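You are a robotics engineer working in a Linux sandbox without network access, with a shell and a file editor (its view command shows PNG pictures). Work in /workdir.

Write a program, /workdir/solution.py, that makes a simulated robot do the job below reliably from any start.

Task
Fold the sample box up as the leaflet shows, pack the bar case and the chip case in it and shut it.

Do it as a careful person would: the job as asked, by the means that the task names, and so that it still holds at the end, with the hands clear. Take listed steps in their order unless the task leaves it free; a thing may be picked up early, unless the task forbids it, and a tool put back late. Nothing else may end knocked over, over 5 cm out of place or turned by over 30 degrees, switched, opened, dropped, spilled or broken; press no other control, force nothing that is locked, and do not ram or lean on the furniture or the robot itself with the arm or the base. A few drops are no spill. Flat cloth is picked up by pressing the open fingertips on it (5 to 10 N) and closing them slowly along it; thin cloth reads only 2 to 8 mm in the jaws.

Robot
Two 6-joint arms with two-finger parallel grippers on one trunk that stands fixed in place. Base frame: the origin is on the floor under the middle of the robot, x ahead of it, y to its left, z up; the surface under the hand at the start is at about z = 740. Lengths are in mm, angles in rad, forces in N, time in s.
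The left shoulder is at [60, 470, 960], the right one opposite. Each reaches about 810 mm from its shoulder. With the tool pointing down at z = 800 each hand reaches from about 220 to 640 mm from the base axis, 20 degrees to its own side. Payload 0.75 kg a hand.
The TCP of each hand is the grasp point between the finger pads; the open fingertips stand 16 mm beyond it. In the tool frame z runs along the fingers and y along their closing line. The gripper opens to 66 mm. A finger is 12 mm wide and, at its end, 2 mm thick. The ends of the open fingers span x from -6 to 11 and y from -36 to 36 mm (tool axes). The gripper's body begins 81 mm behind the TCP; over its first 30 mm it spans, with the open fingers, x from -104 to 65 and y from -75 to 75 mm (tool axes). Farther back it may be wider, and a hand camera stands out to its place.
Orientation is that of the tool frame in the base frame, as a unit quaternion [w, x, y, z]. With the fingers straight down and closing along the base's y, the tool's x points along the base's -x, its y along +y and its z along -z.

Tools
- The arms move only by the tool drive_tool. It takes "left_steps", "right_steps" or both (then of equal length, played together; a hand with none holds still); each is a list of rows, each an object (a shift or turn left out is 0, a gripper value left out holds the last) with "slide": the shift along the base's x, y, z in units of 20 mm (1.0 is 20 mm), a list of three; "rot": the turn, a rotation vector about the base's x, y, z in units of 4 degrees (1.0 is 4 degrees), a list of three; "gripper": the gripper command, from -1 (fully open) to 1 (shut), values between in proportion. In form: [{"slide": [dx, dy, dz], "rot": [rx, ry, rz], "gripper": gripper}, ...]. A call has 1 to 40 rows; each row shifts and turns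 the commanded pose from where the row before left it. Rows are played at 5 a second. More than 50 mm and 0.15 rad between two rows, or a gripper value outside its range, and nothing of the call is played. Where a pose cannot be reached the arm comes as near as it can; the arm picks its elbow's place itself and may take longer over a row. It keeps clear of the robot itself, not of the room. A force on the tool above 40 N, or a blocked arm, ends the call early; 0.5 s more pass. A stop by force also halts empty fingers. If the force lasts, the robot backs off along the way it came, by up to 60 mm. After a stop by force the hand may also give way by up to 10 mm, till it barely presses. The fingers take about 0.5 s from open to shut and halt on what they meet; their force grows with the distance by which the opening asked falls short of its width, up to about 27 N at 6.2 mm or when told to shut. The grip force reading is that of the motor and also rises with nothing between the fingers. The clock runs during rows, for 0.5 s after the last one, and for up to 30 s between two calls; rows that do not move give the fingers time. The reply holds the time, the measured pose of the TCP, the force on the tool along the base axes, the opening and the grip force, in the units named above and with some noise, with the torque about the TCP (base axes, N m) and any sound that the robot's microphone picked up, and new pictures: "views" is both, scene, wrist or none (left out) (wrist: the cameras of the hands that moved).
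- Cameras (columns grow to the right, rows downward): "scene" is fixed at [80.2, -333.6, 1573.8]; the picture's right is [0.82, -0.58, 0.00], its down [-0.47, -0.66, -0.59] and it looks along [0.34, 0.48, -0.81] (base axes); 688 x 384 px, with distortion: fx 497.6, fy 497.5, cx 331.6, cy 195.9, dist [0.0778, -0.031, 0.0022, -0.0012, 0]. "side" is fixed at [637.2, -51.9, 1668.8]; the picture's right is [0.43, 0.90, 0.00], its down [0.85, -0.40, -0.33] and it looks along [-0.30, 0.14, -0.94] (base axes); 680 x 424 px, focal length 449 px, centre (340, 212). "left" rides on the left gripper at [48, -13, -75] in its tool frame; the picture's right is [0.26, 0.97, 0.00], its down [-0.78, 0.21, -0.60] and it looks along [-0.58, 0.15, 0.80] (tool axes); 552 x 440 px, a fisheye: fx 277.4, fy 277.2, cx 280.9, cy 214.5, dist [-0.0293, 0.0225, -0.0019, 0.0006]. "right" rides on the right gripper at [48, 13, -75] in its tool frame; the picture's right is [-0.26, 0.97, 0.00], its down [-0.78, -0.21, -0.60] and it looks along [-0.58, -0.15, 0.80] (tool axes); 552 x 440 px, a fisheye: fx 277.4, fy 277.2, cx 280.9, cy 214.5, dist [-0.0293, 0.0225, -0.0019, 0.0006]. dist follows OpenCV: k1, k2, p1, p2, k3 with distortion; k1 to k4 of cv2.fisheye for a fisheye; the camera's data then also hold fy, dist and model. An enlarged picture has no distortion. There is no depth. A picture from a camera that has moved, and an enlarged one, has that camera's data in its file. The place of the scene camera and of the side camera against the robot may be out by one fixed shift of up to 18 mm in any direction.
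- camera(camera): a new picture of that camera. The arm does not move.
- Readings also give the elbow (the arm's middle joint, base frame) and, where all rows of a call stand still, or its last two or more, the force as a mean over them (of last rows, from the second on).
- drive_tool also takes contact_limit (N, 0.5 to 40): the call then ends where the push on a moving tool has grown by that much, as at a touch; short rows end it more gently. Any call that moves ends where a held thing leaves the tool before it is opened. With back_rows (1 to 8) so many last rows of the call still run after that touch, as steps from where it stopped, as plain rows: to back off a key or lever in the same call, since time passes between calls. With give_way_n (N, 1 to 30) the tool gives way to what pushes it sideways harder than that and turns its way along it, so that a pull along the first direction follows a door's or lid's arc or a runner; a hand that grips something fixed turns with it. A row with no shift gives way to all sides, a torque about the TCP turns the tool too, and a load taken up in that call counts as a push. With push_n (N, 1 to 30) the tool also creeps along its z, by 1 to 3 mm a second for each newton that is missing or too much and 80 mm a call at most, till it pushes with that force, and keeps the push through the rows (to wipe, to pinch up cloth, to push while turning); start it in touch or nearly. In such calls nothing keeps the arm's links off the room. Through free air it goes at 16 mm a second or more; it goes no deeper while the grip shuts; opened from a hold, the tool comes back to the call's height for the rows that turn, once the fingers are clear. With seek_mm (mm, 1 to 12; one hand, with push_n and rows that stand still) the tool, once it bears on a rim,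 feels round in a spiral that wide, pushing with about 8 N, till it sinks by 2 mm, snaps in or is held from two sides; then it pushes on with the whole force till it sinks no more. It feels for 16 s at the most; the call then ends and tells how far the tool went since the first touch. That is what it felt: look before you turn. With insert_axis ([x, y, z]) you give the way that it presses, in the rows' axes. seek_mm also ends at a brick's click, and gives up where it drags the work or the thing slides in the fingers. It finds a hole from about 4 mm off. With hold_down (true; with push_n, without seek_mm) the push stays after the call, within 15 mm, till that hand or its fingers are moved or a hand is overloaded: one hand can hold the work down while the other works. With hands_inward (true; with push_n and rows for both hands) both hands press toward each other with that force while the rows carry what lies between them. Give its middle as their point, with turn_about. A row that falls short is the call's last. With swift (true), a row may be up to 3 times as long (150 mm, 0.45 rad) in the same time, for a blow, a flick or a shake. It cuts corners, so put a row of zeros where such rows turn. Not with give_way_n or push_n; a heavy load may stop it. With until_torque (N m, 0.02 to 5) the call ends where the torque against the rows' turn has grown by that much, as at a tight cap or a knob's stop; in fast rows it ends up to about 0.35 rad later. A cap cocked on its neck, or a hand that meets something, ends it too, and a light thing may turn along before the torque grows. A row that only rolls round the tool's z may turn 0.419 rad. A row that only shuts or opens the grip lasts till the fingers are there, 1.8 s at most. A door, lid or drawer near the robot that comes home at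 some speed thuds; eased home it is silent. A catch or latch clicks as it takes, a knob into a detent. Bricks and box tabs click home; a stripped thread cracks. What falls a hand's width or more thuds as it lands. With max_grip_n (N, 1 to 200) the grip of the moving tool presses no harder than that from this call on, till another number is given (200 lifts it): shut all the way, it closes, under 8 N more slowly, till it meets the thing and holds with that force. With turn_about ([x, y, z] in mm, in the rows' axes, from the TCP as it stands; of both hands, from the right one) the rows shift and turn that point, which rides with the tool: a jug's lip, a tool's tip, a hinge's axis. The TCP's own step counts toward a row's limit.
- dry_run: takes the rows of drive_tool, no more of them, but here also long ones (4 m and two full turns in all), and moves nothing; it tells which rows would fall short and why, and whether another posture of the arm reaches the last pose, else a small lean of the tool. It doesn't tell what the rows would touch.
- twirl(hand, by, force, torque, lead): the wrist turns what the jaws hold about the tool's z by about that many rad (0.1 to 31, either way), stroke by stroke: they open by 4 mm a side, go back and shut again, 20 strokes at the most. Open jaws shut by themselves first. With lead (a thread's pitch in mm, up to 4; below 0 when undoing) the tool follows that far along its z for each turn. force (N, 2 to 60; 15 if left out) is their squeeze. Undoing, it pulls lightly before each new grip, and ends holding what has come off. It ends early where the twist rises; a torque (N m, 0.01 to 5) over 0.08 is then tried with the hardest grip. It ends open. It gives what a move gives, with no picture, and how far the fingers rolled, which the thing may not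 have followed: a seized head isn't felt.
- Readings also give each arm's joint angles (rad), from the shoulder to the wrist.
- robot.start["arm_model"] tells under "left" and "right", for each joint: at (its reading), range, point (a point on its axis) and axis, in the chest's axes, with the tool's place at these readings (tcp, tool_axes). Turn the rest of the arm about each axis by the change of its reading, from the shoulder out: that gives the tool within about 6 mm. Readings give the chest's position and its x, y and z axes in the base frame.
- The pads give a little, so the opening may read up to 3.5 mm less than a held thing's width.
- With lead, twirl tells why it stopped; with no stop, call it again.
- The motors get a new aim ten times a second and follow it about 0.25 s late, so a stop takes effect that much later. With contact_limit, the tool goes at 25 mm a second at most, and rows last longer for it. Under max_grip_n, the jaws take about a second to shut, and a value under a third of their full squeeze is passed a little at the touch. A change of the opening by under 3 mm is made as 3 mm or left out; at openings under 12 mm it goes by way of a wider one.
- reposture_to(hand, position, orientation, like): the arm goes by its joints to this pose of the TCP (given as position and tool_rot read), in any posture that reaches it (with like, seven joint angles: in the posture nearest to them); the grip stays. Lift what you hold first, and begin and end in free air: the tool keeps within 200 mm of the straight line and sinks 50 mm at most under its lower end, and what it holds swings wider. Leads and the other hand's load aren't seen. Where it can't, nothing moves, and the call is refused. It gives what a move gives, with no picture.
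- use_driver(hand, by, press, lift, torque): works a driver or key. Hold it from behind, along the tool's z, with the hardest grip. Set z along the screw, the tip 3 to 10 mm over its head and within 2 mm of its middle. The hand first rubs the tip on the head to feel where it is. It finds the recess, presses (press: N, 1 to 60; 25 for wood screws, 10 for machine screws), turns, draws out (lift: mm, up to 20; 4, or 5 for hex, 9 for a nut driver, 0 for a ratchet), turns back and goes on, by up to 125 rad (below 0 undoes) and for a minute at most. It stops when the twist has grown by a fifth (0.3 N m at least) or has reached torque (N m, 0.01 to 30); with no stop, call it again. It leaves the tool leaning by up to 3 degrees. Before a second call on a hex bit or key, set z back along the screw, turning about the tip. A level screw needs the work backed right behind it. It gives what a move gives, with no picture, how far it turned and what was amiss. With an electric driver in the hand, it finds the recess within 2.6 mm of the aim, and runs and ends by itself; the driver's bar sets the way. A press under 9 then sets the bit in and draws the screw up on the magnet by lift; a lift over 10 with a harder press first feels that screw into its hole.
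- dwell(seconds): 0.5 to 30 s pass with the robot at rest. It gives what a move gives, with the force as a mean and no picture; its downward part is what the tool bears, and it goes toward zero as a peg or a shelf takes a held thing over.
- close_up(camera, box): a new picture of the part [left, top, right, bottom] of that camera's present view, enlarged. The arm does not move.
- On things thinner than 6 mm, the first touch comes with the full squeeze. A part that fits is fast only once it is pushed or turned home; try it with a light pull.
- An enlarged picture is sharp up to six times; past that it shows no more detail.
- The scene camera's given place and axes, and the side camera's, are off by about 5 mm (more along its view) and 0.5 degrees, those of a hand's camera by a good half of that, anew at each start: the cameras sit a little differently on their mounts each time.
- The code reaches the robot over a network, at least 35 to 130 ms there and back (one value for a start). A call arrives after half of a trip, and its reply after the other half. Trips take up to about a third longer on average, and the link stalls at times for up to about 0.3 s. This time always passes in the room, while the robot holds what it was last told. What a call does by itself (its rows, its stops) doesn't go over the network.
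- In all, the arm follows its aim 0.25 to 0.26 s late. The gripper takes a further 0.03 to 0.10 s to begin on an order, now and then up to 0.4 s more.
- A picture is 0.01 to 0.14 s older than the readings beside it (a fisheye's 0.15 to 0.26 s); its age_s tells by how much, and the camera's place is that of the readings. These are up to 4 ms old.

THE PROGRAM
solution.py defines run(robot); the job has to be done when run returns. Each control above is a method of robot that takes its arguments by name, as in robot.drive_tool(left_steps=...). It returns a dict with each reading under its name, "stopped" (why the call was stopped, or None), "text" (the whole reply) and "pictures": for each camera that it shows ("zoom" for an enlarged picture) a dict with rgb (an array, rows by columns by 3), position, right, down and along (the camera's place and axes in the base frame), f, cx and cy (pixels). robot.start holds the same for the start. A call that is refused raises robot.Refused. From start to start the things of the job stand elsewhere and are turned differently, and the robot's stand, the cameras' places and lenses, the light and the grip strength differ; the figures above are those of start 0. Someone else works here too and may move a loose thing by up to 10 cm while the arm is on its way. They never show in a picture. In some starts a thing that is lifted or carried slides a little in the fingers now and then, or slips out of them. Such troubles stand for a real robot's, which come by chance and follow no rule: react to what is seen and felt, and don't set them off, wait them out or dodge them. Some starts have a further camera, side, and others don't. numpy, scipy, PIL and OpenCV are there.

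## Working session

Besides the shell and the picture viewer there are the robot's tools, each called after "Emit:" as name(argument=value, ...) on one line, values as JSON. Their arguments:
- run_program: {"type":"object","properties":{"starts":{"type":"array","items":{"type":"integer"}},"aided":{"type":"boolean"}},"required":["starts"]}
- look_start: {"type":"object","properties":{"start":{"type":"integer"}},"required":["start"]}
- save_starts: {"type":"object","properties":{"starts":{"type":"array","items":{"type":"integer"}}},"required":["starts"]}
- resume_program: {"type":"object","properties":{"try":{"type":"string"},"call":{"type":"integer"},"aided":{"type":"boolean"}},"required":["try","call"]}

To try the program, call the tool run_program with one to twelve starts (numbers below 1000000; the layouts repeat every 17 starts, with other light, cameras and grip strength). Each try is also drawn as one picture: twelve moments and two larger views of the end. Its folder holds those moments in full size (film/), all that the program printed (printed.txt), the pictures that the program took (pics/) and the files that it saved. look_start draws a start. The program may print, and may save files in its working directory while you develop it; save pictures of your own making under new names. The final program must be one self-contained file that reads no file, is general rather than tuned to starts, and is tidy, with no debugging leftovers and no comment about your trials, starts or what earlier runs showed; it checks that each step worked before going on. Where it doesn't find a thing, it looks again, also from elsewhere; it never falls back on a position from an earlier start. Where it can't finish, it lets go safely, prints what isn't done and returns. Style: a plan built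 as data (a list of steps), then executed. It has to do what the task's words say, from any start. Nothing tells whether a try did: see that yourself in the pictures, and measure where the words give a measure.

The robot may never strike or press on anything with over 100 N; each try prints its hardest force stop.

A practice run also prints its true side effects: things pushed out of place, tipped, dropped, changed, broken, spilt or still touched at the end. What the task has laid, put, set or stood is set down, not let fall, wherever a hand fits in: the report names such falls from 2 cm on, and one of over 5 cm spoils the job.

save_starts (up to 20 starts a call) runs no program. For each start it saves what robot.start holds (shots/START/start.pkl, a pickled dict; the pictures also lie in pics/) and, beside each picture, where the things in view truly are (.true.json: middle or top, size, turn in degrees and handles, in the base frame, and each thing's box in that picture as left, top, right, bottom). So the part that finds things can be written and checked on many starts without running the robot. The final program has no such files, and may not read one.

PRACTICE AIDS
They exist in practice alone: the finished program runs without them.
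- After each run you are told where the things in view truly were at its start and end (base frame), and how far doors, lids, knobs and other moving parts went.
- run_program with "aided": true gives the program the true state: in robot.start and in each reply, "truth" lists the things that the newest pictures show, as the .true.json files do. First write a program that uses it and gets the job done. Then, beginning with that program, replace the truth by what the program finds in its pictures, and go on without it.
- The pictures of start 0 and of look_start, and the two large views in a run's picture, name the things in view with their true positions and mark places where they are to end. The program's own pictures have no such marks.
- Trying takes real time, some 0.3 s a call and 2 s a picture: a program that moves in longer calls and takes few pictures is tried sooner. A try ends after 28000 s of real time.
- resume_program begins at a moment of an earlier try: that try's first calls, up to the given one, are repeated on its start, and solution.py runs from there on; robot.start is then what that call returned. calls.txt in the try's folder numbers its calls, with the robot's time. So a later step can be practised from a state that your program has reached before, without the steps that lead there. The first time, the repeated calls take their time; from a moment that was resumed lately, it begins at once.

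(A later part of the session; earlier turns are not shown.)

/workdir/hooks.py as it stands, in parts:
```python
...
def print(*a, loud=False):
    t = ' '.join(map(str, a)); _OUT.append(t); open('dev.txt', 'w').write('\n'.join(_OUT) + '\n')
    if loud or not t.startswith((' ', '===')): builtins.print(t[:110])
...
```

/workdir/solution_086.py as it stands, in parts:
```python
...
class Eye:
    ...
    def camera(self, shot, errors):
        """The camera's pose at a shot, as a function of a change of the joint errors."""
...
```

```bash
cd /workdir && sed -n '/^    def shut/,$p' src/6_job.py | head -150; grep -n "def " src/6_job.py; ls runs/086_start409/pics | grep png | tail -60 | tr '\n' ' '
```

```text
    def shut(self):
        """Raise the back wall and tip the lid over, tuck the flap in with the other hand, and press the lid down."""
        hand, tucker = self.see_profile('back wall'), self.hand('front')

        def low(point):
            return self.box.at(point, rot_x(-55) @ DOWN, 0)

        def on(turn, along, lean, opening=0):
            return self.box.at(on_lid(90, turn - 90, along, 2), rot_x(-lean) @ DOWN, opening, Z - V)

        def astride(turn):
            """One finger on the lid and the other behind the back wall, which keeps the box from escaping."""
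            return on(turn, 50, np.degrees(np.arccos((59 - on_lid(90, turn - 90, 50, 2)[1]) / 64)), 64)

        def behind_flap(turn, flap, along=37):
            point = on_lid(88, turn - 88, 102.8) + along * toward(turn + flap) + 3 * toward(turn + flap - 90)
            return self.box.at(point + 3 * V, rot_x(60) @ rot_z(-90) @ DOWN, 56)

        hand.travel(self.box.at((-60, 260, 190), rot_x(-25) @ DOWN, 0))
        hand.go(low((0, 230, 150)), low((0, 200, 44)), low((0, 150, 32)), rest=1)
        hand.work(*[low(vec(0, 56.5, 1.5) + 50 * toward(a) + 1.5 * toward(a - 90)) for a in np.linspace(35, 86, 7)], speed=50)
        hand.go(*[low(on_lid(88, turn - 88, along, 2.5)) for along, turn in ((5, 100), (30, 106), (76, 114))], speed=50)
        hand.go(on(122, 76, 52), on(130, 76, 43), on(137, 74, 32), speed=40, rest=1)
        hand.work(on(138, 64, 32, 64), on(138, 50, 36, 64), astride(139), speed=40, push=-2 * Z, rest=2)
        held, self.holding = self.holding_pose(self.holding), None
        tucker.work(held.shifted(0, 0, 6), rest=1)
        tucker.work(held.shifted(0, -55, 16), held.shifted(0, -55, 115), held.shifted(0, 0, 110))
        tucker.go(behind_flap(140, 15), behind_flap(140, 30), speed=70, rest=1)
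        tucker.work(*[behind_flap(140, flap) for flap in np.linspace(42, 110, 7)], speed=50, push=4 * V)
        stages = [(143, 111, 37), (147, 111, 36), (151, 109, 34), (155, 102, 31), (159, 88, 27)]
        self.rig.play({hand: hand.plan(*[astride(turn) for turn, _, _ in stages], push=(0, -3, -5)),
                       tucker: tucker.plan(*[behind_flap(*stage) for stage in stages], push=4 * V)})
        if hand.miss()[0][2] < -9:
            raise Trouble('the lid is caught on the way down')
        tucker.work(held.shifted(0, 0, 8), held.shifted(0, -50, 30))
        hand.work(astride(168), astride(175), astride(181), speed=30, push=-6 * Z, rest=2)
        self.rig.wait(8)
        hand.work(astride(181).shifted(0, 8, 10), speed=40)
        hand.rise(150)
        self.box.angles.update({'back wall': 89, 'lid': 92, 'flap': 88})
        self.clear_hands()
        self.rig.wait(5)
        self.expect(self.see_profile('back wall', 'lid'), 'lid', 92, 85)
        self.clear_hands()

    # ------------------------------------------------------------ when a step fails

    def let_go(self):
        """Set down what is carried, ease both grips and draw the hands back."""
        self.holding = None
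        for hand in self.rig.hands.values():
            if hand.picked_at and hand.width > 40:
                self.rise(hand)
                hand.travel(hand.picked_at.shifted(0, 0, 120), speed=120)
                hand.work(hand.picked_at, speed=45, rest=1)
            hand.picked_at = None
            hand.work(hand.here().shifted(0, 0, 2).opened(min(66, hand.width + 16)), rest=3)
            if hand.here().tips[2] < 170:
                hand.back_off(70)
        for hand in self.rig.hands.values():
            hand.rise(200)
            self.withdraw(hand)

    def take_stock(self, creases):
        """See afresh where the box is and how the creases of a failed step stand."""
        for wide in (False, True):
            try:
                for hand in self.rig.hands.values():
                    self.look(hand, self.box, *creases, wide=wide)
                return
            except Trouble:
                self.find([self.box], self.box.pose[2] + np.arange(-48, 49, 6))
        raise Trouble('the box cannot be made out')


Step = namedtuple('Step', 'title hold action arguments creases', defaults=[(), ()])
PLAN = [
    Step('find the blank', None, Job.survey),
    *[Step(f'set the {name} aside', None, Job.set_aside, (name,)) for name in ('bar case', 'chip case')],
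    Step('bring the blank between the hands', None, Job.centre),
    Step('learn the errors of both hands', None, Job.calibrate),
    Step('fold up the near side', ON_FRONT_WALL, Job.fold_side, ('near',), ['near side']),
    Step('draw the box nearer', None, Job.centre),
    Step('fold up the far side', ON_FRONT_WALL, Job.fold_side, ('far',), ['far side']),
    *[Step(f'fold in the {end} {role} ear', hold, Job.fold_ear, (end, role), [f'{end} {role} ear'])
      for role, hold, ends in (('back', ON_FRONT_WALL, ('near', 'far')), ('front', ON_BACK_WALL, ('far', 'near')))
      for end in ends],
    Step('raise the front wall', BY_FAR_SIDE, Job.raise_front_wall, (), ['front wall', 'inner wall']),
    Step('roll in the inner wall', BY_FAR_SIDE, Job.roll_in_inner_wall, (), ['front wall', 'wall top', 'inner wall']),
    Step('seat the tabs', None, Job.seat_tabs),
    Step('raise the back wall', IN_BASE, Job.raise_back_wall, (), ['back wall', 'lid', 'flap']),
    *[Step(f'fold in the {end} wing', IN_BASE, Job.fold_wing, (end,), ['back wall', f'{end} wing']) for end in ('far', 'near')],
    Step('fold in the flap', OVER_INNER_WALL, Job.fold_flap, (), ['back wall', 'flap']),
    Step('pack the bar case', None, Job.pack, ('bar case', CARD)),
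    Step('pack the chip case', None, Job.pack, ('chip case', CARD + 16)),
    Step('shut the box', ON_WALL_TOP, Job.shut, (), ['back wall', 'lid', 'flap'])]


def carry_out(job, step):
    """Try a step a few times, letting go and looking afresh in between; return whether it was done."""
    for job.attempt in range(5):
        try:
            if job.attempt:
                job.let_go()
                if step is not PLAN[0]:
                    job.take_stock(step.creases)
            job.hold(step.hold)
            step.action(job, *step.arguments)
            return True
        except Trouble as trouble:
            print(f'{step.title}: {trouble}')
    return False


def run(robot):
    job = Job(robot)
    for number, step in enumerate(PLAN):
        if not carry_out(job, step):
            try:
                job.let_go()
            except Trouble as trouble:
                print(f'letting go: {trouble}')
            print('Not done:', '; '.join(step.title for step in PLAN[number:]))
            return
    print('The box is folded, packed and shut.')
17:def toward(angle):
22:def on_lid(wall, lid, along, off=0):
28:    def __init__(self, robot):
35:    def hand(self, role):
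40:    def look(self, hand, thing, *creases, wide=False):
54:    def expect(self, hand, crease, angle, least, most=130):
61:    def expect_card(self, hand, panel):
65:    def find(self, things, yaws):
75:    def study(self, hand, stations, wide=False):
87:    def survey(self):
97:    def calibrate(self):
104:    def rise(self, hand):
107:    def withdraw(self, hand, station=STATIONS[0]):
114:    def clear_hands(self, station=STATIONS[0]):
119:    def approach(self, hand, pose, height=60):
126:    def holding_pose(self, hold):
131:    def press(self, hold):
140:    def release(self):
150:    def hold(self, hold):
161:    def slide(self, place):
172:    def tow(self, place):
184:    def straighten(self):
198:    def centre(self):
220:    def lift_edge(self, hand, crease, edge, outward, axes, span, force=14):
222:        def pinch(roll, opening, height=0):
240:    def fold_side(self, end):
245:        def tip(u, z, lean):
248:        def behind(angle, lean):
263:    def fold_ear(self, end, role):
267:        def swung(angle, opening=None):
285:    def raise_front_wall(self):
289:        def tip(v, z, lean=35, opening=52):
304:    def roll_in_inner_wall(self):
308:        def behind(wall, inner, lean, along=40, off=0):
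336:    def astride_front(self, lean, opening):
339:    def drive_in_tabs(self, hand):
353:    def seat_tabs(self):
368:    def on_flap(self, wall, lid, flap, opening=None, along=18):
372:    def lead_flap(self, hand, *stages):
377:    def chain(self):
380:    def see_profile(self, *creases):
388:    def raise_back_wall(self):
392:        def tip(v, z):
417:    def fold_wing(self, end):
423:        def gripped(angle, opening=None, back=0):
427:        def between(wing, rest, back=0):
431:        def pinched(angle, off=0, back=0):
457:    def reach_flap(self, hand):
461:    def fold_flap(self):
477:    def grip_pose(self, frame, heading, lean):
480:    def pick(self, thing, leans, floor=CARD):
510:    def draw_nearer(self, hand, thing):
514:        def on_top(height, lean=32):
526:    def put(self, hand, thing, *way):
542:    def set_aside(self, name):
552:    def pack(self, name, floor):
566:    def shut(self):
570:        def low(point):
573:        def on(turn, along, lean, opening=0):
576:        def astride(turn):
580:        def behind_flap(turn, flap, along=37):
613:    def let_go(self):
629:    def take_stock(self, creases):
664:def carry_out(job, step):
680:def run(robot):
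367_left.png 368_right.png 370_right.png 378_left.png 387_left.png 399_left.png 400_left.png 402_left.png 417_left.png 420_left.png 435_left.png 439_right.png 447_left.png 458_left.png 459_left.png 465_left.png 466_right.png 468_right.png 473_right.png 482_right.png 485_left.png 486_right.png 488_right.png 491_right.png 501_right.png 504_left.png 505_right.png 507_right.png 514_left.png 535_left.png 536_scene.png 537_right.png 538_left.png 539_side.png 540_left.png 541_right.png 542_left.png 543_right.png 545_right.png 555_left.png 556_right.png 558_right.png 566_left.png 588_left.png 589_right.png 590_scene.png 591_right.png 592_left.png 593_side.png 594_left.png 595_right.png 596_left.png 597_right.png 599_right.png 609_left.png 610_right.png 612_right.png 619_left.png 642_left.png 643_left.png 
```

```bash
cd /workdir && sed -n '455,595p' runs/086_start409/calls.txt | awk '{printf "%s %s %s | ", $1,$2,$4} END {print ""}'
```

```text
455 843.3 camera | 456 843.6 camera | 457 850.0 drive_tool | 458 850.1 camera | 459 851.5 drive_tool | 460 852.4 drive_tool | 461 853.2 drive_tool | 462 854.0 drive_tool | 463 855.2 drive_tool | 464 858.4 drive_tool | 465 858.4 camera | 466 861.0 drive_tool | 467 864.4 drive_tool | 468 867.4 drive_tool | 469 870.0 drive_tool | 470 872.0 drive_tool | 471 875.2 drive_tool | 472 876.2 drive_tool | 473 879.0 drive_tool | 474 880.5 drive_tool | 475 882.6 drive_tool | 476 884.4 drive_tool | 477 885.7 drive_tool | 478 887.3 drive_tool | 479 888.7 drive_tool | 480 890.3 drive_tool | 481 891.7 drive_tool | 482 895.1 drive_tool | 483 896.7 drive_tool | 484 902.7 drive_tool | 485 902.7 camera | 486 904.0 camera | 487 904.2 camera | 488 904.3 camera | 489 904.4 camera | 490 904.9 camera | 491 906.2 camera | 492 907.7 camera | 493 908.0 camera | 494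 911.4 drive_tool | 495 911.5 camera | 496 913.1 drive_tool | 497 913.9 drive_tool | 498 914.7 drive_tool | 499 915.5 drive_tool | 500 916.9 drive_tool | 501 918.5 drive_tool | 502 919.7 drive_tool | 503 921.1 drive_tool | 504 924.3 drive_tool | 505 924.5 camera | 506 924.8 camera | 507 931.3 drive_tool | 508 931.4 camera | 509 932.8 drive_tool | 510 933.6 drive_tool | 511 934.4 drive_tool | 512 935.2 drive_tool | 513 936.4 drive_tool | 514 937.2 drive_tool | 515 939.6 drive_tool | 516 939.7 camera | 517 942.3 drive_tool | 518 945.7 drive_tool | 519 948.7 drive_tool | 520 951.3 drive_tool | 521 953.3 drive_tool | 522 956.5 drive_tool | 523 957.5 drive_tool | 524 960.3 drive_tool | 525 962.3 drive_tool | 526 964.3 drive_tool | 527 965.9 drive_tool | 528 967.3 drive_tool | 529 968.9 drive_tool | 530 970.2 drive_tool | 531 971.9 drive_tool | 532 973.2 drive_tool | 533 974.0 drive_tool | 534 977.2 drive_tool | 535 978.6 drive_tool | 536 984.8 drive_tool | 537 984.9 camera | 538 986.3 camera | 539 987.8 camera | 540 988.0 camera | 541 988.1 camera | 542 988.3 camera | 543 988.8 camera | 544 990.4 camera | 545 992.1 camera | 546 992.4 camera | 547 995.9 drive_tool | 548 996.0 camera | 549 997.6 drive_tool | 550 998.5 drive_tool | 551 999.5 drive_tool | 552 1000.2 drive_tool | 553 1001.6 drive_tool | 554 1003.0 drive_tool | 555 1004.2 drive_tool | 556 1005.6 drive_tool | 557 1008.8 drive_tool | 558 1008.9 camera | 559 1009.3 camera | 560 1015.8 drive_tool | 561 1015.9 camera | 562 1017.4 drive_tool | 563 1018.3 drive_tool | 564 1019.1 drive_tool | 565 1019.9 drive_tool | 566 1021.1 drive_tool | 567 1023.5 drive_tool | 568 1023.5 camera | 569 1026.2 drive_tool | 570 1029.5 drive_tool | 571 1032.5 drive_tool | 572 1035.3 drive_tool | 573 1037.3 drive_tool | 574 1040.5 drive_tool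 | 575 1041.5 drive_tool | 576 1044.3 drive_tool | 577 1045.9 drive_tool | 578 1048.0 drive_tool | 579 1049.8 drive_tool | 580 1051.1 drive_tool | 581 1052.9 drive_tool | 582 1061.5 dwell | 583 1062.5 drive_tool | 584 1064.1 drive_tool | 585 1067.3 drive_tool | 586 1068.3 drive_tool | 587 1074.5 drive_tool | 588 1080.1 dwell | 589 1082.5 drive_tool | 590 1082.6 camera | 591 1083.7 camera | 592 1086.7 drive_tool | 
```

```bash
cd /workdir && python3 - <<'E'
from PIL import Image
d='runs/086_start409/'
names=['pics/514_left.png','pics/535_left.png','pics/537_right.png','pics/566_left.png','pics/588_left.png','pics/589_right.png']
W=Image.new('RGB',(552*3,440*2))
for i,n in enumerate(names):
    W.paste(Image.open(d+n).convert('RGB'),((i%3)*552,(i//3)*440))
W.save('/tmp/m409.png')
im=Image.open(d+'film/10_953s.png');print(im.size)
E
sed -n 40,64p src/6_job.py; sed -n 377,387p src/6_job.py; sed -n 461,476p src/6_job.py
```

```text
(640, 400)
    def look(self, hand, thing, *creases, wide=False):
        """Bring a thing's pose up to date from where a hand is, searching the named creases widely."""
        view = self.tracker.view(hand.side)
        self.tracker.loosen(thing, *((25, 8) if wide else (4, 1.5)))
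        other_guesses = []
        for crease in creases:
            thing.angles[crease], runner_up = scan(thing, view, crease)
            thing.doubts[crease] = 8.0
            other_guesses.append({crease: runner_up})
        agrees = self.tracker.update(thing, hand.side, view, wide, other_guesses)
        thing.doubts.update(dict.fromkeys(creases, 3.0))
        if not agrees:
            raise Trouble(f'the {thing.name} is not as it was')

    def expect(self, hand, crease, angle, least, most=130):
        """Check that a crease has come to rest near an angle."""
        self.box.angles[crease] = angle
        self.look(hand, self.box, crease)
        if not least <= self.box.angles[crease] <= most:
            raise Trouble(f'the {crease} stands at {self.box.angles[crease]:.0f} degrees')

    def expect_card(self, hand, panel):
        if not 0.8 < hand.width < 4:
            raise Trouble(f'the {panel} is not in the jaws')

    def chain(self):
        return [self.box.angles[crease] for crease in ('back wall', 'lid', 'flap')]

    def see_profile(self, *creases):
        """Take the back hand round to where it sees back wall, lid and flap from the side."""
        hand = self.hand('back')
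        self.rise(hand)
        hand.travel(self.box.at((-110, 130, 205), rot_z(-10) @ DOWN, 66))
        self.look(hand, self.box, *creases)
        return hand

    def fold_flap(self):
        """Bend the flap square, but no farther: it is its spring against the inner wall that keeps the lid shut."""
        hand = self.see_profile('back wall')
        self.reach_flap(hand)
        hand.jaws(0)
        self.expect_card(hand, 'flap')
        self.lead_flap(hand, self.chain(), (36, 6, 97))
        self.rig.wait(7)
        self.lead_flap(hand, (36, 6, 97), (42, 7, 55))
        hand.jaws(40, rest=2)
        hand.work(self.on_flap(42, 7, 55, 40, 70))
        self.box.angles['flap'] = 54
        self.expect(self.see_profile('back wall'), 'flap', 54, 42)

    # ------------------------------------------------------------ the cases
```

View /tmp/m409.png

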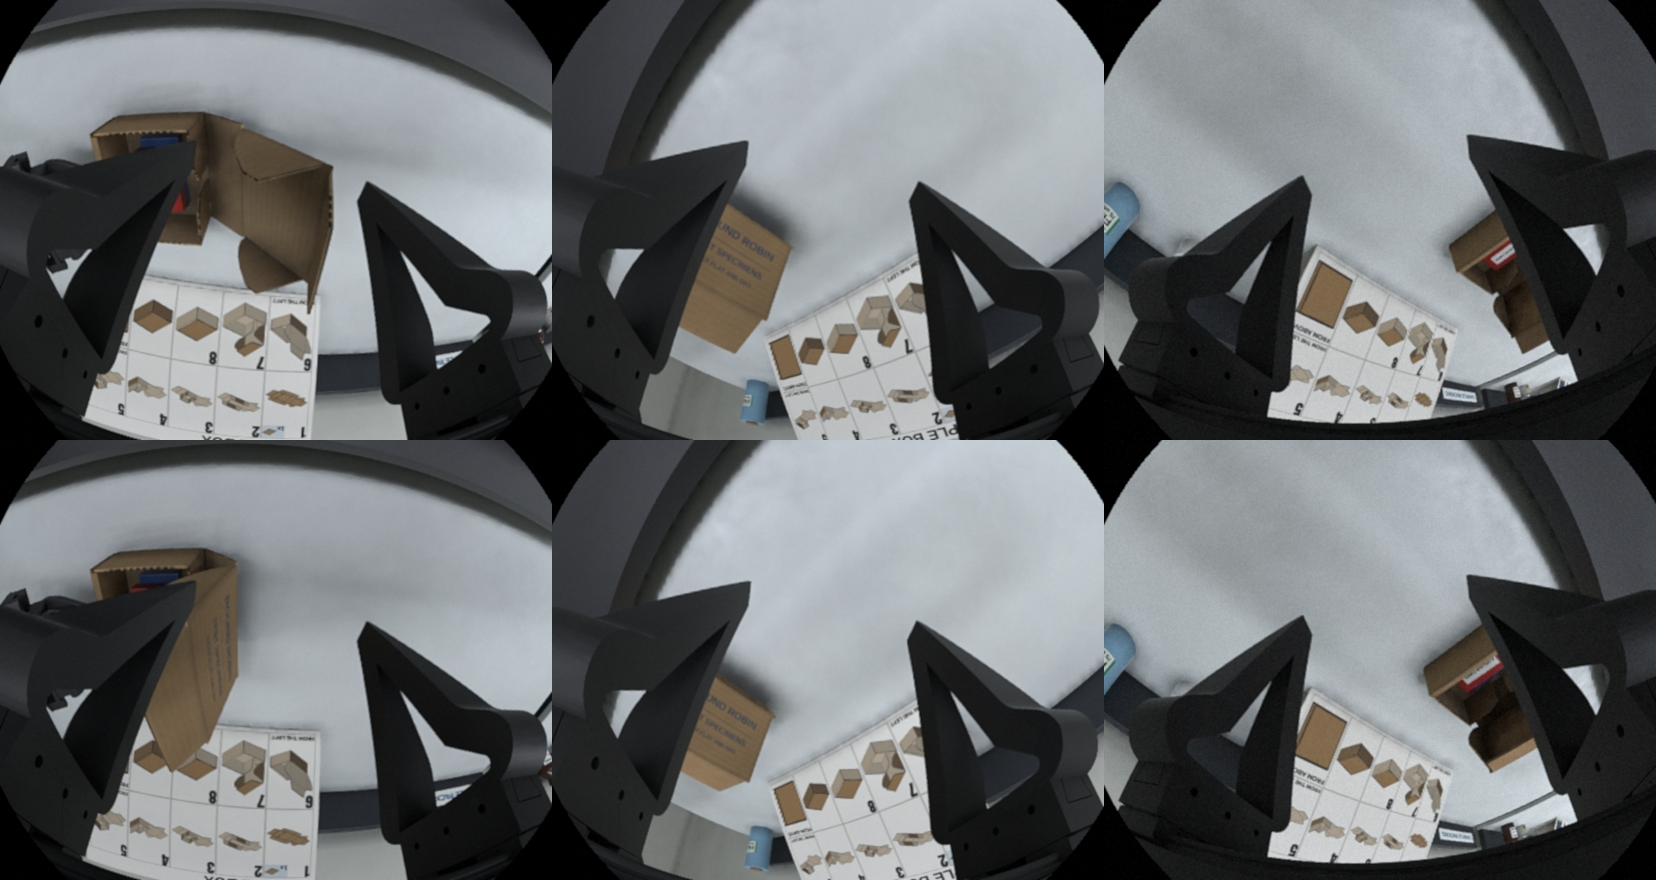

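```bash
cd /workdir && cat > solution.py <<'E'
from PIL import Image
def run(robot):
    s = robot.start
    for k in ('left_position','left_tool_rot','left_width','left_wrist_force','right_position','right_tool_rot','right_width','right_wrist_force'):
        print(k, s.get(k))
    for cam in ('scene','side','left','right'):
        r = robot.camera(camera=cam)
        for t in r.get('truth', []):
            if cam == 'scene' or cam == 'side':
                print(cam, {k: v for k, v in t.items() if k != 'box'})
        bx = [t['box'] for t in r.get('truth', []) if 'box' in t and 'sample box' in str(t.get('name'))]
        print(cam, bx[:2])
E
cat build.py
```

```text
import glob,sys
s=''.join(open(f).read() for f in sorted(glob.glob('/workdir/src/[1-9]_*.py')))
if sys.argv[1]!='final':
    o=dict(UPTO=99,VERBOSE=0,TRIES=5,TRACE="'lift_edge fold_side raise_front_wall press drag put pick fold_ear'.split()",PROBE="'shut roll_in_inner_wall'.split()"); o.update(a.split('=',1) for a in sys.argv[2:])
    s=s.replace('for job.attempt in range(5)','for job.attempt in range(TRIES)')+open('/workdir/hooks.py').read()+''.join(f'{k} = {v}\n' for k,v in o.items())
open('/workdir/solution.py','w').write(s)
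```

Emit:
resume_program(try="086_start409", call=480, aided=true)

```text
start 409: the program ran to its end; ended at 891 s after 4 calls; force stops 0; side effects: sample box lid is still touched; picture: runs/087_start409/film.png
truly, at the start (base frame, mm): sample box middle [285.0, 24.0, 741.0], turned 10.0 degrees; bar case middle [325.0, -248.0, 748.0], turned -12.0 degrees; sample box inside top [285.0, 26.0, 743.0], turned 10.0 degrees; chip case middle [439.0, -207.0, 748.0], turned -74.0 degrees; sample box back wall middle [271.0, 109.0, 741.0], turned to -0.0 degrees (shut 90.0, open 0.0); sample box right side middle [384.0, 41.0, 741.0], turned to -0.0 degrees (shut 90.0, open 0.0); sample box left side middle [186.0, 8.0, 741.0], turned to -0.0 degrees (shut 90.0, open 0.0); sample box front wall middle [299.0, -60.0, 741.0], turned to -0.0 degrees (shut 90.0, open 0.0); sample box right back ear middle [371.0, 122.0, 741.0], turned to 0.0 degrees (shut 90.0, open 0.0); sample box left back ear middle [172.0, 89.0, 741.0], turned to 0.0 degrees (shut 90.0, open 0.0); sample box wall top middle [305.0, -92.0, 741.0], turned to -0.0 degrees (shut 90.0, open 0.0); sample box right front ear middle [398.0, -41.0, 741.0], turned to -0.0 degrees (shut 90.0, open 0.0); sample box left front ear middle [200.0, -74.0, 741.0], turned to -0.0 degrees (shut 90.0, open 0.0); sample box lid middle [258.0, 188.0, 741.0], turned to -0.0 degrees (shut 90.0, open 0.0); sample box inner wall middle [310.0, -124.0, 741.0], turned to -0.0 degrees (shut 90.0, open 0.0); sample box right lid wing middle [343.0, 205.0, 741.0], turned to 0.0 degrees (shut 90.0, open 0.0)
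truly, at the end (base frame, mm): sample box middle [362.0, 28.0, 741.0], turned 3.0 degrees; bar case middle [361.0, 33.0, 751.0], turned 4.0 degrees; sample box inside top [362.0, 30.0, 743.0], turned 3.0 degrees; chip case middle [364.0, 31.0, 767.0], turned 4.0 degrees; sample box lid middle [360.0, 70.0, 838.0], turned to 54.2 degrees (shut 90.0, open 0.0); sample box lid flap middle [363.0, 19.0, 893.0], turned to 16.3 degrees (shut 90.0, open 0.0); sample box right lid wing middle [428.0, 56.0, 828.0], turned to 90.5 degrees (shut 90.0, open 0.0); sample box left lid wing middle [295.0, 49.0, 828.0], turned to 94.0 degrees (shut 90.0, open 0.0); sample box back wall middle [359.0, 93.0, 769.0], turned to 73.3 degrees (shut 90.0, open 0.0); sample box right back ear middle [401.0, 84.0, 770.0], turned to 89.5 degrees (shut 90.0, open 0.0); sample box left back ear middle [317.0, 79.0, 770.0], turned to 89.2 degrees (shut 90.0, open 0.0); sample box wall top middle [365.0, -25.0, 799.0], turned to 94.8 degrees (shut 90.0, open 0.0); sample box right side middle [433.0, 32.0, 771.0], turned to 91.0 degrees (shut 90.0, open 0.0); sample box left side middle [291.0, 24.0, 771.0], turned to 90.6 degrees (shut 90.0, open 0.0); sample box front wall middle [365.0, -29.0, 771.0], turned to 89.6 degrees (shut 90.0, open 0.0); leaflet middle [680.0, 27.0, 873.0], turned -91.0 degrees
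truly, parts that move: sample box back wall turns from 90 (shut) to 0 (open) degrees: -0 at the start, -0.5 to 90.5 on the way, 73.3 at the end; sample box right side turns from 90 (shut) to 0 (open) degrees: -0 at the start, -0 to 143.8 on the way, 91 at the end; sample box left side turns from 90 (shut) to 0 (open) degrees: -0 at the start, -0 to 148.9 on the way, 90.6 at the end; sample box front wall turns from 90 (shut) to 0 (open) degrees: -0 at the start, -0.8 to 90.5 on the way, 89.6 at the end; sample box right back ear turns from 90 (shut) to 0 (open) degrees: 0 at the start, -15.4 to 154.4 on the way, 89.5 at the end; sample box left back ear turns from 90 (shut) to 0 (open) degrees: 0 at the start, -29 to 153.9 on the way, 89.2 at the end; sample box wall top turns from 90 (shut) to 0 (open) degrees: -0 at the start, -0.8 to 97.5 on the way, 94.8 at the end; sample box right front ear turns from 90 (shut) to 0 (open) degrees: -0 at the start, -15.1 to 154.5 on the way, 89.6 at the end
': [759.0, 775.0]}
side {'name': 'sample box lid', 'centre': [360.0, 70.0, 838.0], 'moves': 'turns', 'axis': [1.0, 0.06, 0.0], 'pivot': [358.0, 101.0, 797.0], 'now': 54.2, 'shut_open': [90.0, 0.0]}
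side {'name': 'sample box lid flap', 'centre': [363.0, 19.0, 893.0], 'handles': [[363.0, 5.0, 904.0]], 'moves': 'turns', 'axis': [1.0, 0.06, 0.0], 'pivot': [362.0, 39.0, 879.0], 'now': 16.3, 'shut_open': [90.0, 0.0]}
side {'name': 'sample box right lid wing', 'centre': [428.0, 56.0, 828.0], 'handles': [[429.0, 30.0, 826.0]], 'moves': 'turns', 'axis': [-0.03, 0.61, -0.79], 'pivot': [427.0, 74.0, 838.0], 'now': 90.5, 'shut_open': [90.0, 0.0]}
side {'name': 'sample box left lid wing', 'centre': [295.0, 49.0, 828.0], 'handles': [[298.0, 23.0, 826.0]], 'moves': 'turns', 'axis': [0.03, -0.61, 0.79], 'pivot': [293.0, 66.0, 838.0], 'now': 94.0, 'shut_open': [90.0, 0.0]}
side {'name': 'sample box back wall', 'centre': [359.0, 93.0, 769.0], 'moves': 'turns', 'axis': [1.0, 0.06, 0.0], 'pivot': [359.0, 85.0, 741.0], 'now': 73.3, 'shut_open': [90.0, 0.0]}
side {'name': 'sample box right back ear', 'centre': [401.0, 84.0, 770.0], 'handles': [[378.0, 83.0, 765.0]], 'moves': 'turns', 'axis': [-0.02, 0.0, 1.0], 'pivot': [430.0, 85.0, 771.0], 'now': 89.5, 'shut_open': [90.0, 0.0]}
side {'name': 'sample box left back ear', 'centre': [317.0, 79.0, 770.0], 'handles': [[340.0, 81.0, 759.0]], 'moves': 'turns', 'axis': [-0.01, 0.0, -1.0], 'pivot': [288.0, 77.0, 771.0], 'now': 89.2, 'shut_open': [90.0, 0.0]}
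side {'name': 'sample box wall top', 'centre': [365.0, -25.0, 799.0], 'moves': 'turns', 'axis': [-1.0, -0.06, 0.0], 'pivot': [365.0, -29.0, 800.0], 'now': 94.8, 'shut_open': [90.0, 0.0]}
side {'name': 'sample box right side', 'centre': [433.0, 32.0, 771.0], 'moves': 'turns', 'axis': [0.06, -1.0, 0.0], 'pivot': [434.0, 32.0, 741.0], 'now': 91.0, 'shut_open': [90.0, 0.0]}
side {'name': 'sample box left side', 'centre': [291.0, 24.0, 771.0], 'moves': 'turns', 'axis': [-0.06, 1.0, 0.0], 'pivot': [291.0, 24.0, 741.0], 'now': 90.6, 'shut_open': [90.0, 0.0]}
side {'name': 'sample box front wall', 'centre': [365.0, -29.0, 771.0], 'moves': 'turns', 'axis': [-1.0, -0.06, 0.0], 'pivot': [365.0, -28.0, 742.0], 'now': 89.6, 'shut_open': [90.0, 0.0]}
side {'name': 'sample box inner wall', 'centre': [365.0, -21.0, 770.0], 'handles': [[365.0, -21.0, 750.0]], 'moves': 'turns', 'axis': [-1.0, -0.06, 0.0], 'pivot': [365.0, -22.0, 799.0], 'now': 84.4, 'shut_open': [90.0, 0.0]}
side []
left []
right []
```

```bash
cd /workdir && cat > solution.py <<'E'
def run(robot):
    s = robot.start
    for k in ('left_position','left_width','left_wrist_force','right_position','right_width','right_wrist_force'):
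        print(k, s.get(k))
    robot.close_up(camera='scene', box=[200, 100, 500, 330]) if False else None
    for cam in ('scene','side','left','right'):
        r = robot.camera(camera=cam)
E

```

```text
(no output)
```

Emit:
resume_program(try="086_start409", call=476, aided=true)

```text
start 409: the program ran to its end; ended at 885 s after 4 calls; force stops 0; side effects: sample box lid is still touched; picture: runs/088_start409/film.png
truly, at the start (base frame, mm): sample box middle [285.0, 24.0, 741.0], turned 10.0 degrees; bar case middle [325.0, -248.0, 748.0], turned -12.0 degrees; sample box inside top [285.0, 26.0, 743.0], turned 10.0 degrees; chip case middle [439.0, -207.0, 748.0], turned -74.0 degrees; sample box back wall middle [271.0, 109.0, 741.0], turned to -0.0 degrees (shut 90.0, open 0.0); sample box right side middle [384.0, 41.0, 741.0], turned to -0.0 degrees (shut 90.0, open 0.0); sample box left side middle [186.0, 8.0, 741.0], turned to -0.0 degrees (shut 90.0, open 0.0); sample box front wall middle [299.0, -60.0, 741.0], turned to -0.0 degrees (shut 90.0, open 0.0); sample box right back ear middle [371.0, 122.0, 741.0], turned to 0.0 degrees (shut 90.0, open 0.0); sample box left back ear middle [172.0, 89.0, 741.0], turned to 0.0 degrees (shut 90.0, open 0.0); sample box wall top middle [305.0, -92.0, 741.0], turned to -0.0 degrees (shut 90.0, open 0.0); sample box right front ear middle [398.0, -41.0, 741.0], turned to -0.0 degrees (shut 90.0, open 0.0); sample box left front ear middle [200.0, -74.0, 741.0], turned to -0.0 degrees (shut 90.0, open 0.0); sample box lid middle [258.0, 188.0, 741.0], turned to -0.0 degrees (shut 90.0, open 0.0); sample box inner wall middle [310.0, -124.0, 741.0], turned to -0.0 degrees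 (shut 90.0, open 0.0); sample box right lid wing middle [343.0, 205.0, 741.0], turned to 0.0 degrees (shut 90.0, open 0.0)
truly, at the end (base frame, mm): sample box lid flap middle [370.0, -71.0, 804.0], turned to -5.3 degrees (shut 90.0, open 0.0); sample box wall top middle [369.0, -56.0, 799.0], turned to 94.9 degrees (shut 90.0, open 0.0); sample box lid middle [365.0, 4.0, 800.0], turned to 91.2 degrees (shut 90.0, open 0.0); sample box front wall middle [369.0, -60.0, 771.0], turned to 89.5 degrees (shut 90.0, open 0.0); sample box back wall middle [361.0, 55.0, 770.0], turned to 87.8 degrees (shut 90.0, open 0.0); sample box left back ear middle [320.0, 48.0, 770.0], turned to 89.5 degrees (shut 90.0, open 0.0); sample box right lid wing middle [431.0, 6.0, 780.0], turned to 90.5 degrees (shut 90.0, open 0.0); sample box left lid wing middle [299.0, -3.0, 780.0], turned to 94.0 degrees (shut 90.0, open 0.0); sample box right side middle [436.0, 2.0, 771.0], turned to 91.0 degrees (shut 90.0, open 0.0); sample box left side middle [294.0, -8.0, 771.0], turned to 90.6 degrees (shut 90.0, open 0.0); leaflet middle [680.0, 27.0, 873.0], turned -91.0 degrees
truly, parts that move: sample box back wall turns from 90 (shut) to 0 (open) degrees: -0 at the start, -0.5 to 90.5 on the way, 87.8 at the end; sample box right side turns from 90 (shut) to 0 (open) degrees: -0 at the start, -0 to 143.8 on the way, 91 at the end; sample box left side turns from 90 (shut) to 0 (open) degrees: -0 at the start, -0 to 148.9 on the way, 90.6 at the end; sample box front wall turns from 90 (shut) to 0 (open) degrees: -0 at the start, -0.8 to 90.5 on the way, 89.5 at the end; sample box right back ear turns from 90 (shut) to 0 (open) degrees: 0 at the start, -15.4 to 154.4 on the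 way, 89.5 at the end; sample box left back ear turns from 90 (shut) to 0 (open) degrees: 0 at the start, -29 to 153.9 on the way, 89.5 at the end; sample box wall top turns from 90 (shut) to 0 (open) degrees: -0 at the start, -0.8 to 97.5 on the way, 94.9 at the end; sample box right front ear turns from 90 (shut) to 0 (open) degrees: -0 at the start, -15.1 to 154.5 on the way, 89.6 at the end
left_position [359.5, 16.3, 832.9]
left_width 60.8
left_wrist_force [-3.5, 4.4, 25.8]
right_position [359.8, -65.6, 811.8]
right_width 55.8
right_wrist_force [6.9, 4.9, -6.2]
```

```bash
cd /workdir && python3 build.py final && cat hooks.py | head -120; ls runs/085_start321
```

```text
# ================================================================ DEV HOOKS
import pickle, glob, sys
np.set_printoptions(precision=1, suppress=True, linewidth=200)
import builtins
_OUT = []
def print(*a, loud=False):
    t = ' '.join(map(str, a)); _OUT.append(t); open('dev.txt', 'w').write('\n'.join(_OUT) + '\n')
    if loud or not t.startswith((' ', '===')): builtins.print(t[:110])
TRUTH = {}; LOG = []; STATES = {}; N = [0]; SHOWN = {}
def _short(k): return ''.join(w[0] for w in k.split()) if k != 'lid' else k
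def _true_angles(job):
    out = {}
    for k, v in TRUTH.items():
        if 'now' in v:
            far, near = ('right', 'left') if job.box.mirror > 0 else ('left', 'right')
            out[k.replace('sample box ', '').replace(far, 'far').replace(near, 'near').replace('lid wing', 'wing').replace('lid flap', 'flap')] = v['now']
    return out
_call = Rig.call
def call(self, name, **k):
    r = _call(self, name, **k); N[0] += 1
    if r.get('pictures'):
        TRUTH.clear(); TRUTH.update({t['name']: t for t in r.get('truth', [])})
    for l in r['text'].split('\n'):
        if l.startswith('heard') or 'out of reach' in l: print(f'   ![{N[0]}]', l[:120])
    if r.get('stopped'): print(f'   STOP[{N[0]}]', r['stopped'][:100])
    return r
Rig.call = call
_update = Tracker.update; _fit = fit; LAST = [None]
def fit(*a, **k):
    LAST.append(_fit(*a, **k)); return LAST[-1]
def update(self, thing, side, view, wide=False, og=()):
    before = dict(n=N[0], side=side, name=thing.name, pose=thing.pose.copy(), mirror=thing.mirror, angles=dict(thing.angles), doubts=dict(thing.doubts), errors=self.errors[side].copy(),
                  seat=self.eyes[side].seat, told=self.eyes[side].told, white=view.white, cov=self.covariance.copy(), truth=dict(TRUTH), wide=wide, ta=_true_angles(JOB[0]))
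    LAST.clear(); r = _update(self, thing, side, view, wide, og); f = max(LAST, key=lambda x: x.found - 2 * x.against + 25 * (x is LAST[0])); t = TRUTH.get(thing.name); LOG.append(dict(before, fit=tuple(f), ok=r))
    ta = _true_angles(JOB[0]); txt = ''
    if thing is JOB[0].box:
        for k, v in thing.angles.items():
            tv = ta.get(k)
            if thing.doubts[k] > 5 or tv is not None and abs(v - tv - SHOWN.get(k, 0)) > 3.5:
                txt += f' {_short(k)}={v:.0f}' + ('' if tv is None else f'/{tv:.0f}'); SHOWN[k] = 0 if tv is None else v - tv
    d = '' if not t else np.r_[thing.pose[:2] - t['centre'][:2], (thing.pose[2] - t['yaw'] + 90) % 180 - 90]
    if VERBOSE or not r or txt: print(f'  [{N[0]}]{side[0]} {thing.name[:3]} {f.found}/{f.against} mv{f.change[:3]} d{d}{txt}' + ('' if r else ' BAD'))
    return r
Tracker.update = update
_locate = locate
def locate(thing, views, *a, **k):
    r = _locate(thing, views, *a, **k)
    if (len(views) > 1 or a[1] < 20) and (VERBOSE or r[0] < .3): print(f'  [{N[0]}] locate {thing.name} {r[0]:.2f} {r[1]}')
    return r
JOB = [None]; PREV = {}
def probe(tag=''):
    job = JOB[0]; job.rig.picture('side' if 'side' in job.tracker.whites else 'scene'); b = TRUTH.get('sample box', {}); ta = _true_angles(job)
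    txt = ' '.join(f'{_short(k)}={v:.0f}' for k, v in sorted(ta.items()) if abs(v - PREV.get(k, 0)) > 1.5 and not PREV.update({k: v}))
    print(f'      {tag} box', *[int(x) for x in b.get('centre', [])], b.get('yaw'), b.get('tilt'), txt)
_work = Hand.work
def work(self, *poses, **k):
    f = sys._getframe(1)
    while f.f_code.co_name in ('go', 'travel', 'rise', 'jaws', 'settle', 'back_off', '<listcomp>'): f = f.f_back
    try: _work(self, *poses, **k)
    finally:
        name = f.f_code.co_name; Q = JOB[0].box.in_room()[1]; e = -self.miss()[0] @ Q
        if name in TRACE or name in PROBE or norm(e) > 12:
            print(f'    [{N[0]}]{self.side[0]} {name}:{f.f_lineno - f.f_code.co_firstlineno} e{e} F{(self.rig.reply[self.side + "_wrist_force"] @ Q).round().astype(int)} w{self.width}/{self.rig.reply[self.side + "_grip_force"]}')
        if name in PROBE and (name == 'shut' and f.f_lineno - f.f_code.co_firstlineno > 21 or sys._getframe(1).f_code.co_name not in ('go', 'rise') and name != 'shut'): probe()
Hand.work = work
_play = Rig.play
def play(self, plans, *a):
    _play(self, plans, *a)
    if len(plans) > 1:
        Q = JOB[0].box.in_room()[1]
        for h in plans: print(f'    [{N[0]}]{h.side[0]} both e{-h.miss()[0] @ Q} F{(self.reply[h.side + "_wrist_force"] @ Q).round().astype(int)}')
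        if PROBE: probe()
Rig.play = play
def _key(r): return (*r['left_position'], *r['right_position'], *r['left_joint angles'])
def mark(job, number):
    job.rig.wait(.5); robot, reply = job.rig.robot, job.rig.reply; job.rig.robot = job.rig.reply = None
    def flat(o): return {k: v for k, v in o.__dict__.items() if k not in ('rig', 'hand', 'things', 'eyes', 'hands', 'arm', 'own')}
    S = dict(v2=1, number=number, n=N[0], holding=job.holding and tuple(job.holding), clicks=job.rig.clicks, model=MODEL[0], tracker=flat(job.tracker), hands={s: flat(h) for s, h in job.rig.hands.items()},
             eyes={s: flat(e) for s, e in job.tracker.eyes.items()}, things=[{k: getattr(t, k) for k in ('pose', 'mirror', 'angles', 'doubts')} for t in job.tracker.things])
    job.rig.robot, job.rig.reply = robot, reply; STATES[_key(reply)] = pickle.dumps(S)
    pickle.dump(STATES, open('state.pkl', 'wb')); pickle.dump((LOG, MODEL[0]), open('log.pkl', 'wb'))
    print(f'=== {number} {PLAN[number].title} | call {N[0]} t {reply["time_s"]:.0f}')
MODEL = [None]
def run(robot):
    first = 0; S = None
    if robot.start['time_s'] > 0:
        for f in sorted(glob.glob('/workdir/runs/*/state.pkl'))[::-1]:
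            A = pickle.load(open(f, 'rb')); k = min(A, key=lambda k: np.abs(np.subtract(k, _key(robot.start))).max())
            if np.abs(np.subtract(k, _key(robot.start))).max() < .6: S = pickle.loads(A[k]); break
        robot.start.update(S['model']); robot.start['pictures'] = pickle.load(open('/workdir/shots/0/start.pkl', 'rb'))['pictures']
    MODEL[0] = {k: robot.start[k] for k in ('arm_model', 'chest position')}
    job = JOB[0] = Job(robot)
    if S:
        first = S['number'] + 1 + (S['number'] >= 5 and 'v2' not in S); N[0] = S['n']; job.holding = S['holding'] and Hold(*S['holding']); job.rig.clicks = S['clicks']; job.tracker.__dict__.update(S['tracker'])
        for s in HANDS: job.rig.hands[s].__dict__.update(S['hands'][s]); job.rig.hands[s].picked_at = None; job.tracker.eyes[s].__dict__.update(S['eyes'][s])
        for t, d in zip(job.tracker.things, S['things']): t.__dict__.update(d)
        job.packed = first > 19
    if 'BEFORE' in globals(): exec(BEFORE)
    try:
        for number in range(first, min(UPTO + 1, len(PLAN))):
            if not carry_out(job, PLAN[number]):
                print('Not done:', PLAN[number].title); return
            mark(job, number)
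            if number == 4: print('   errors', *[job.tracker.errors[s] * 1000 for s in HANDS])
    finally:
        pickle.dump((LOG, MODEL[0]), open('log.pkl', 'wb'))
calls.txt
dev.txt
film
film.png
log.pkl
pics
printed.txt
solution.py
state.pkl
```

View /workdir/runs/088_start409/film.png

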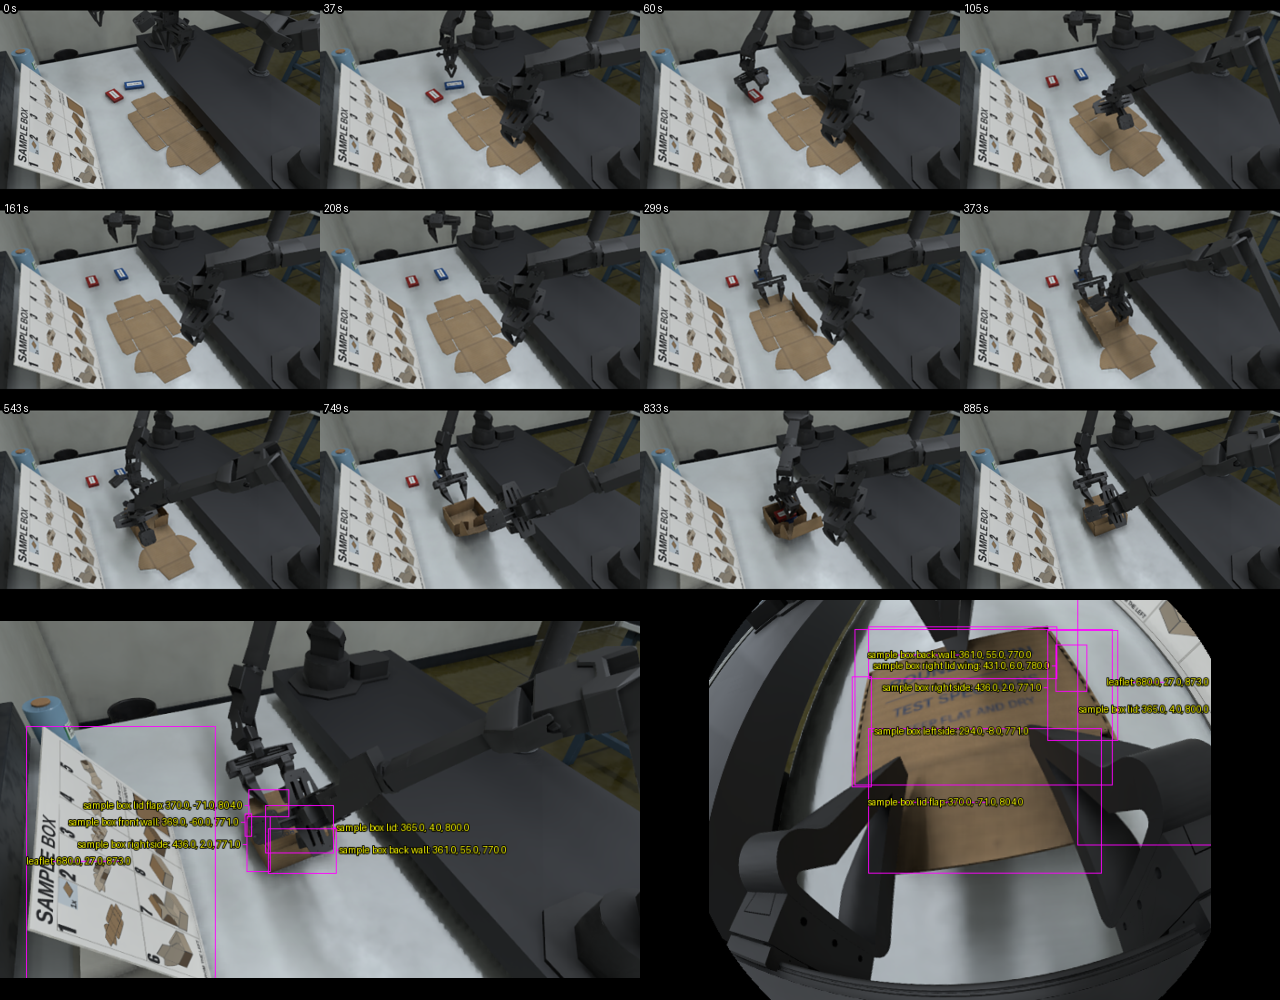

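```bash
cd /workdir && for s in 321 338 317 324; do echo "## $s"; awk '/=== 20 /{f=1} f' runs/085_start$s/dev.txt | grep -v "^===" | cut -c1-130 | grep -A1 -E "shut:|both" | grep -v '^--' | tail -24 | head -20; done
```

```text
## 321
    [502]r shut:21 e[ 2.5 -0.6  1.5] F[ 0  3 -4] w0.0/18.2
    [503]r shut:22 e[ 0.2 -1.4  3.2] F[-5  9  1] w0.0/17.2
       box 364 -6 745 177.0 4 bw=90 ffe=90 fs=90 fw=95 f=52 fw=90 iw=84 lid=45 nfe=90 ns=90 nw=90 wt=95
    [505]r shut:23 e[-1.6  1.2 -5. ] F[ 0 -2  6] w64.8/1.2
       box 364 -5 743 177.0 2 fbe=90 lid=54 nbe=90
    [507]l shut:25 e[-0.9  0.1 -1.3] F[-2  0 -5] w55.8/0.1
       box 364 -1 741 177.0 0 lid=50
    [509]l shut:26 e[ 0.3 -0.7  0.9] F[-7 -6  3] w55.8/0.0
       box 364 -1 741 177.0 0 
    [511]l shut:27 e[-0.2 -0.2  1.9] F[2 1 4] w55.8/0.0
       box 364 -1 741 177.0 0 
    [513]l shut:28 e[ 2.8 -0.4  1.7] F[ -6 -11   4] w55.8/0.1
       box 367 -8 741 177.0 0 bw=84 f=113 lid=65
    [515]r both e[ 0.2  2.  -4.7] F[-3 10  6]
    [515]l both e[-1.7  1.7 -3.3] F[ 6  2 -7]
       box 367 -8 741 177.0 0 bw=90 f=116 lid=74
    [517]l shut:34 e[-2.3  1.  -2.5] F[ 6  4 -6] w55.8/0.0
       box 365 -6 741 177.0 0 f=101
    [519]r shut:35 e[-3.3  2.3 -1.8] F[-7 10 10] w64.8/0.4
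       box 365 -6 741 177.0 0 f=87 lid=93
## 338
    [504]r shut:21 e[-0.2 -0.7 -0.7] F[-1  2 -5] w0.0/24.1
    [505]r shut:22 e[-1.3 -1.   5.1] F[-6  8  2] w0.0/24.0
       box 362 4 741 -179.0 0 bw=90 ffe=90 fs=90 fw=94 f=53 fw=90 iw=85 lid=42 nfe=90 ns=90 nw=95 wt=94
    [507]r shut:23 e[-0.3  0.8 -5.4] F[ 0 -2  4] w64.0/0.8
       box 362 4 741 -179.0 0 fbe=91 lid=50 nbe=90
    [509]l shut:25 e[1.5 1.  1.5] F[-1  0 -6] w55.7/0.1
       box 362 5 741 -179.0 0 
    [511]l shut:26 e[ 2.1 -0.6  1.6] F[-7 -6  2] w55.7/0.1
       box 362 5 741 -179.0 0 
    [513]l shut:27 e[3.4 0.6 2.9] F[1 1 4] w55.7/0.0
       box 362 5 741 -179.0 0 
    [515]l shut:28 e[-0.3 -1.8  0.1] F[ -6 -11   5] w55.7/0.1
       box 363 1 742 180.0 1 bw=84 fbe=89 f=116 lid=65
    [517]r both e[ 0.3  0.6 -3.5] F[-3  9  7]
    [517]l both e[-3.4  1.4 -2.5] F[ 5  3 -8]
       box 363 1 741 180.0 0 bw=90 f=124 lid=72
    [519]l shut:34 e[-2.4  0.5 -1.1] F[ 7  4 -6] w55.7/0.0
       box 363 1 741 180.0 0 f=101 lid=75
    [521]r shut:35 e[-2.5  1.5 -2.6] F[-7 10 11] w64.0/0.5
       box 363 1 741 180.0 0 fbe=92 f=87 lid=93 nbe=92
## 317
    [515]l shut:21 e[ 1.6 -2.2 -0.7] F[ 0  1 -4] w0.0/22.9
    [516]l shut:22 e[-2.  -0.8  4.8] F[-5  9  2] w0.0/23.1
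       box 362 -7 741 2.0 0 bw=90 ffe=90 fs=90 fw=94 f=55 fw=90 iw=85 lid=39 nfe=90 ns=90 nw=96 wt=95
    [518]l shut:23 e[-1.   2.4 -6.3] F[ 0 -1  5] w64.4/1.1
       box 362 -7 741 2.0 0 fbe=90 lid=44 nbe=90
    [520]r shut:25 e[ 1.  -0.2 -0.8] F[ 5  4 -6] w55.9/0.0
       box 362 -7 741 2.0 0 
    [522]r shut:26 e[-0.   2.9  2.1] F[-6 -5  1] w55.9/0.0
       box 362 -7 741 2.0 0 
    [524]r shut:27 e[0.8 2.4 0.5] F[1 2 3] w55.9/0.1
       box 362 -7 741 2.0 0 
    [526]r shut:28 e[-0.5 -0.2  1.8] F[-3 -8  3] w55.9/0.1
       box 363 -2 741 3.0 0 bw=83 f=120 lid=61
    [528]l both e[ 0.1  1.7 -6.6] F[-3  6  6]
    [528]r both e[-2.7 -0.4 -0.2] F[ 6  2 -7]
       box 363 -2 741 2.0 0 bw=89 lid=74
    [530]r shut:34 e[-1.3 -0.8 -0.8] F[ 5  3 -6] w55.9/0.0
       box 363 -2 741 2.0 0 f=100
    [532]l shut:35 e[-0.8  1.6 -5.1] F[-4  5  7] w64.5/0.8
       box 363 -2 741 2.0 0 bw=90 f=87 lid=93
## 324
    [502]l shut:21 e[ 0.1 -2.2 -1.3] F[ 0  2 -4] w0.0/25.3
    [503]l shut:22 e[-1.5 -0.4  4.6] F[-5  9  2] w0.0/25.8
       box 362 -12 741 5.0 0 bw=90 ffe=90 fs=90 fw=94 f=55 fw=90 iw=84 lid=40 nfe=90 ns=90 nw=95 wt=95
    [505]l shut:23 e[ 0.4  0.4 -6.1] F[ 0 -2  5] w63.6/0.6
       box 362 -12 741 5.0 0 fbe=90 lid=47 nbe=90
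    [507]r shut:25 e[ 0.5 -1.1 -0.8] F[-2 -1 -5] w55.8/0.1
       box 362 -13 741 4.0 0 
    [509]r shut:26 e[0.  0.9 2.1] F[-7 -5  1] w55.8/0.0
       box 362 -13 741 4.0 0 
    [511]r shut:27 e[-0.4 -0.2  2.1] F[1 1 3] w55.8/0.1
       box 362 -13 741 4.0 0 
    [513]r shut:28 e[-0.3  1.6 -0.1] F[-5 -8  3] w55.8/0.1
       box 362 -10 741 5.0 0 bw=83 f=123 lid=61
    [515]l both e[ 1.6  1.4 -5.7] F[-1  7  5]
    [515]r both e[-1.1  2.8 -0.6] F[ 5  0 -4]
       box 362 -10 741 5.0 0 bw=87 lid=75
    [517]r shut:34 e[-0.7  1.4 -3.2] F[ 7  4 -7] w55.8/0.1
       box 362 -11 741 5.0 0 f=99
    [519]l shut:35 e[-1.8  1.9 -4. ] F[-6  8  8] w63.9/0.7
       box 362 -11 741 5.0 0 bw=89 f=86 lid=94
```

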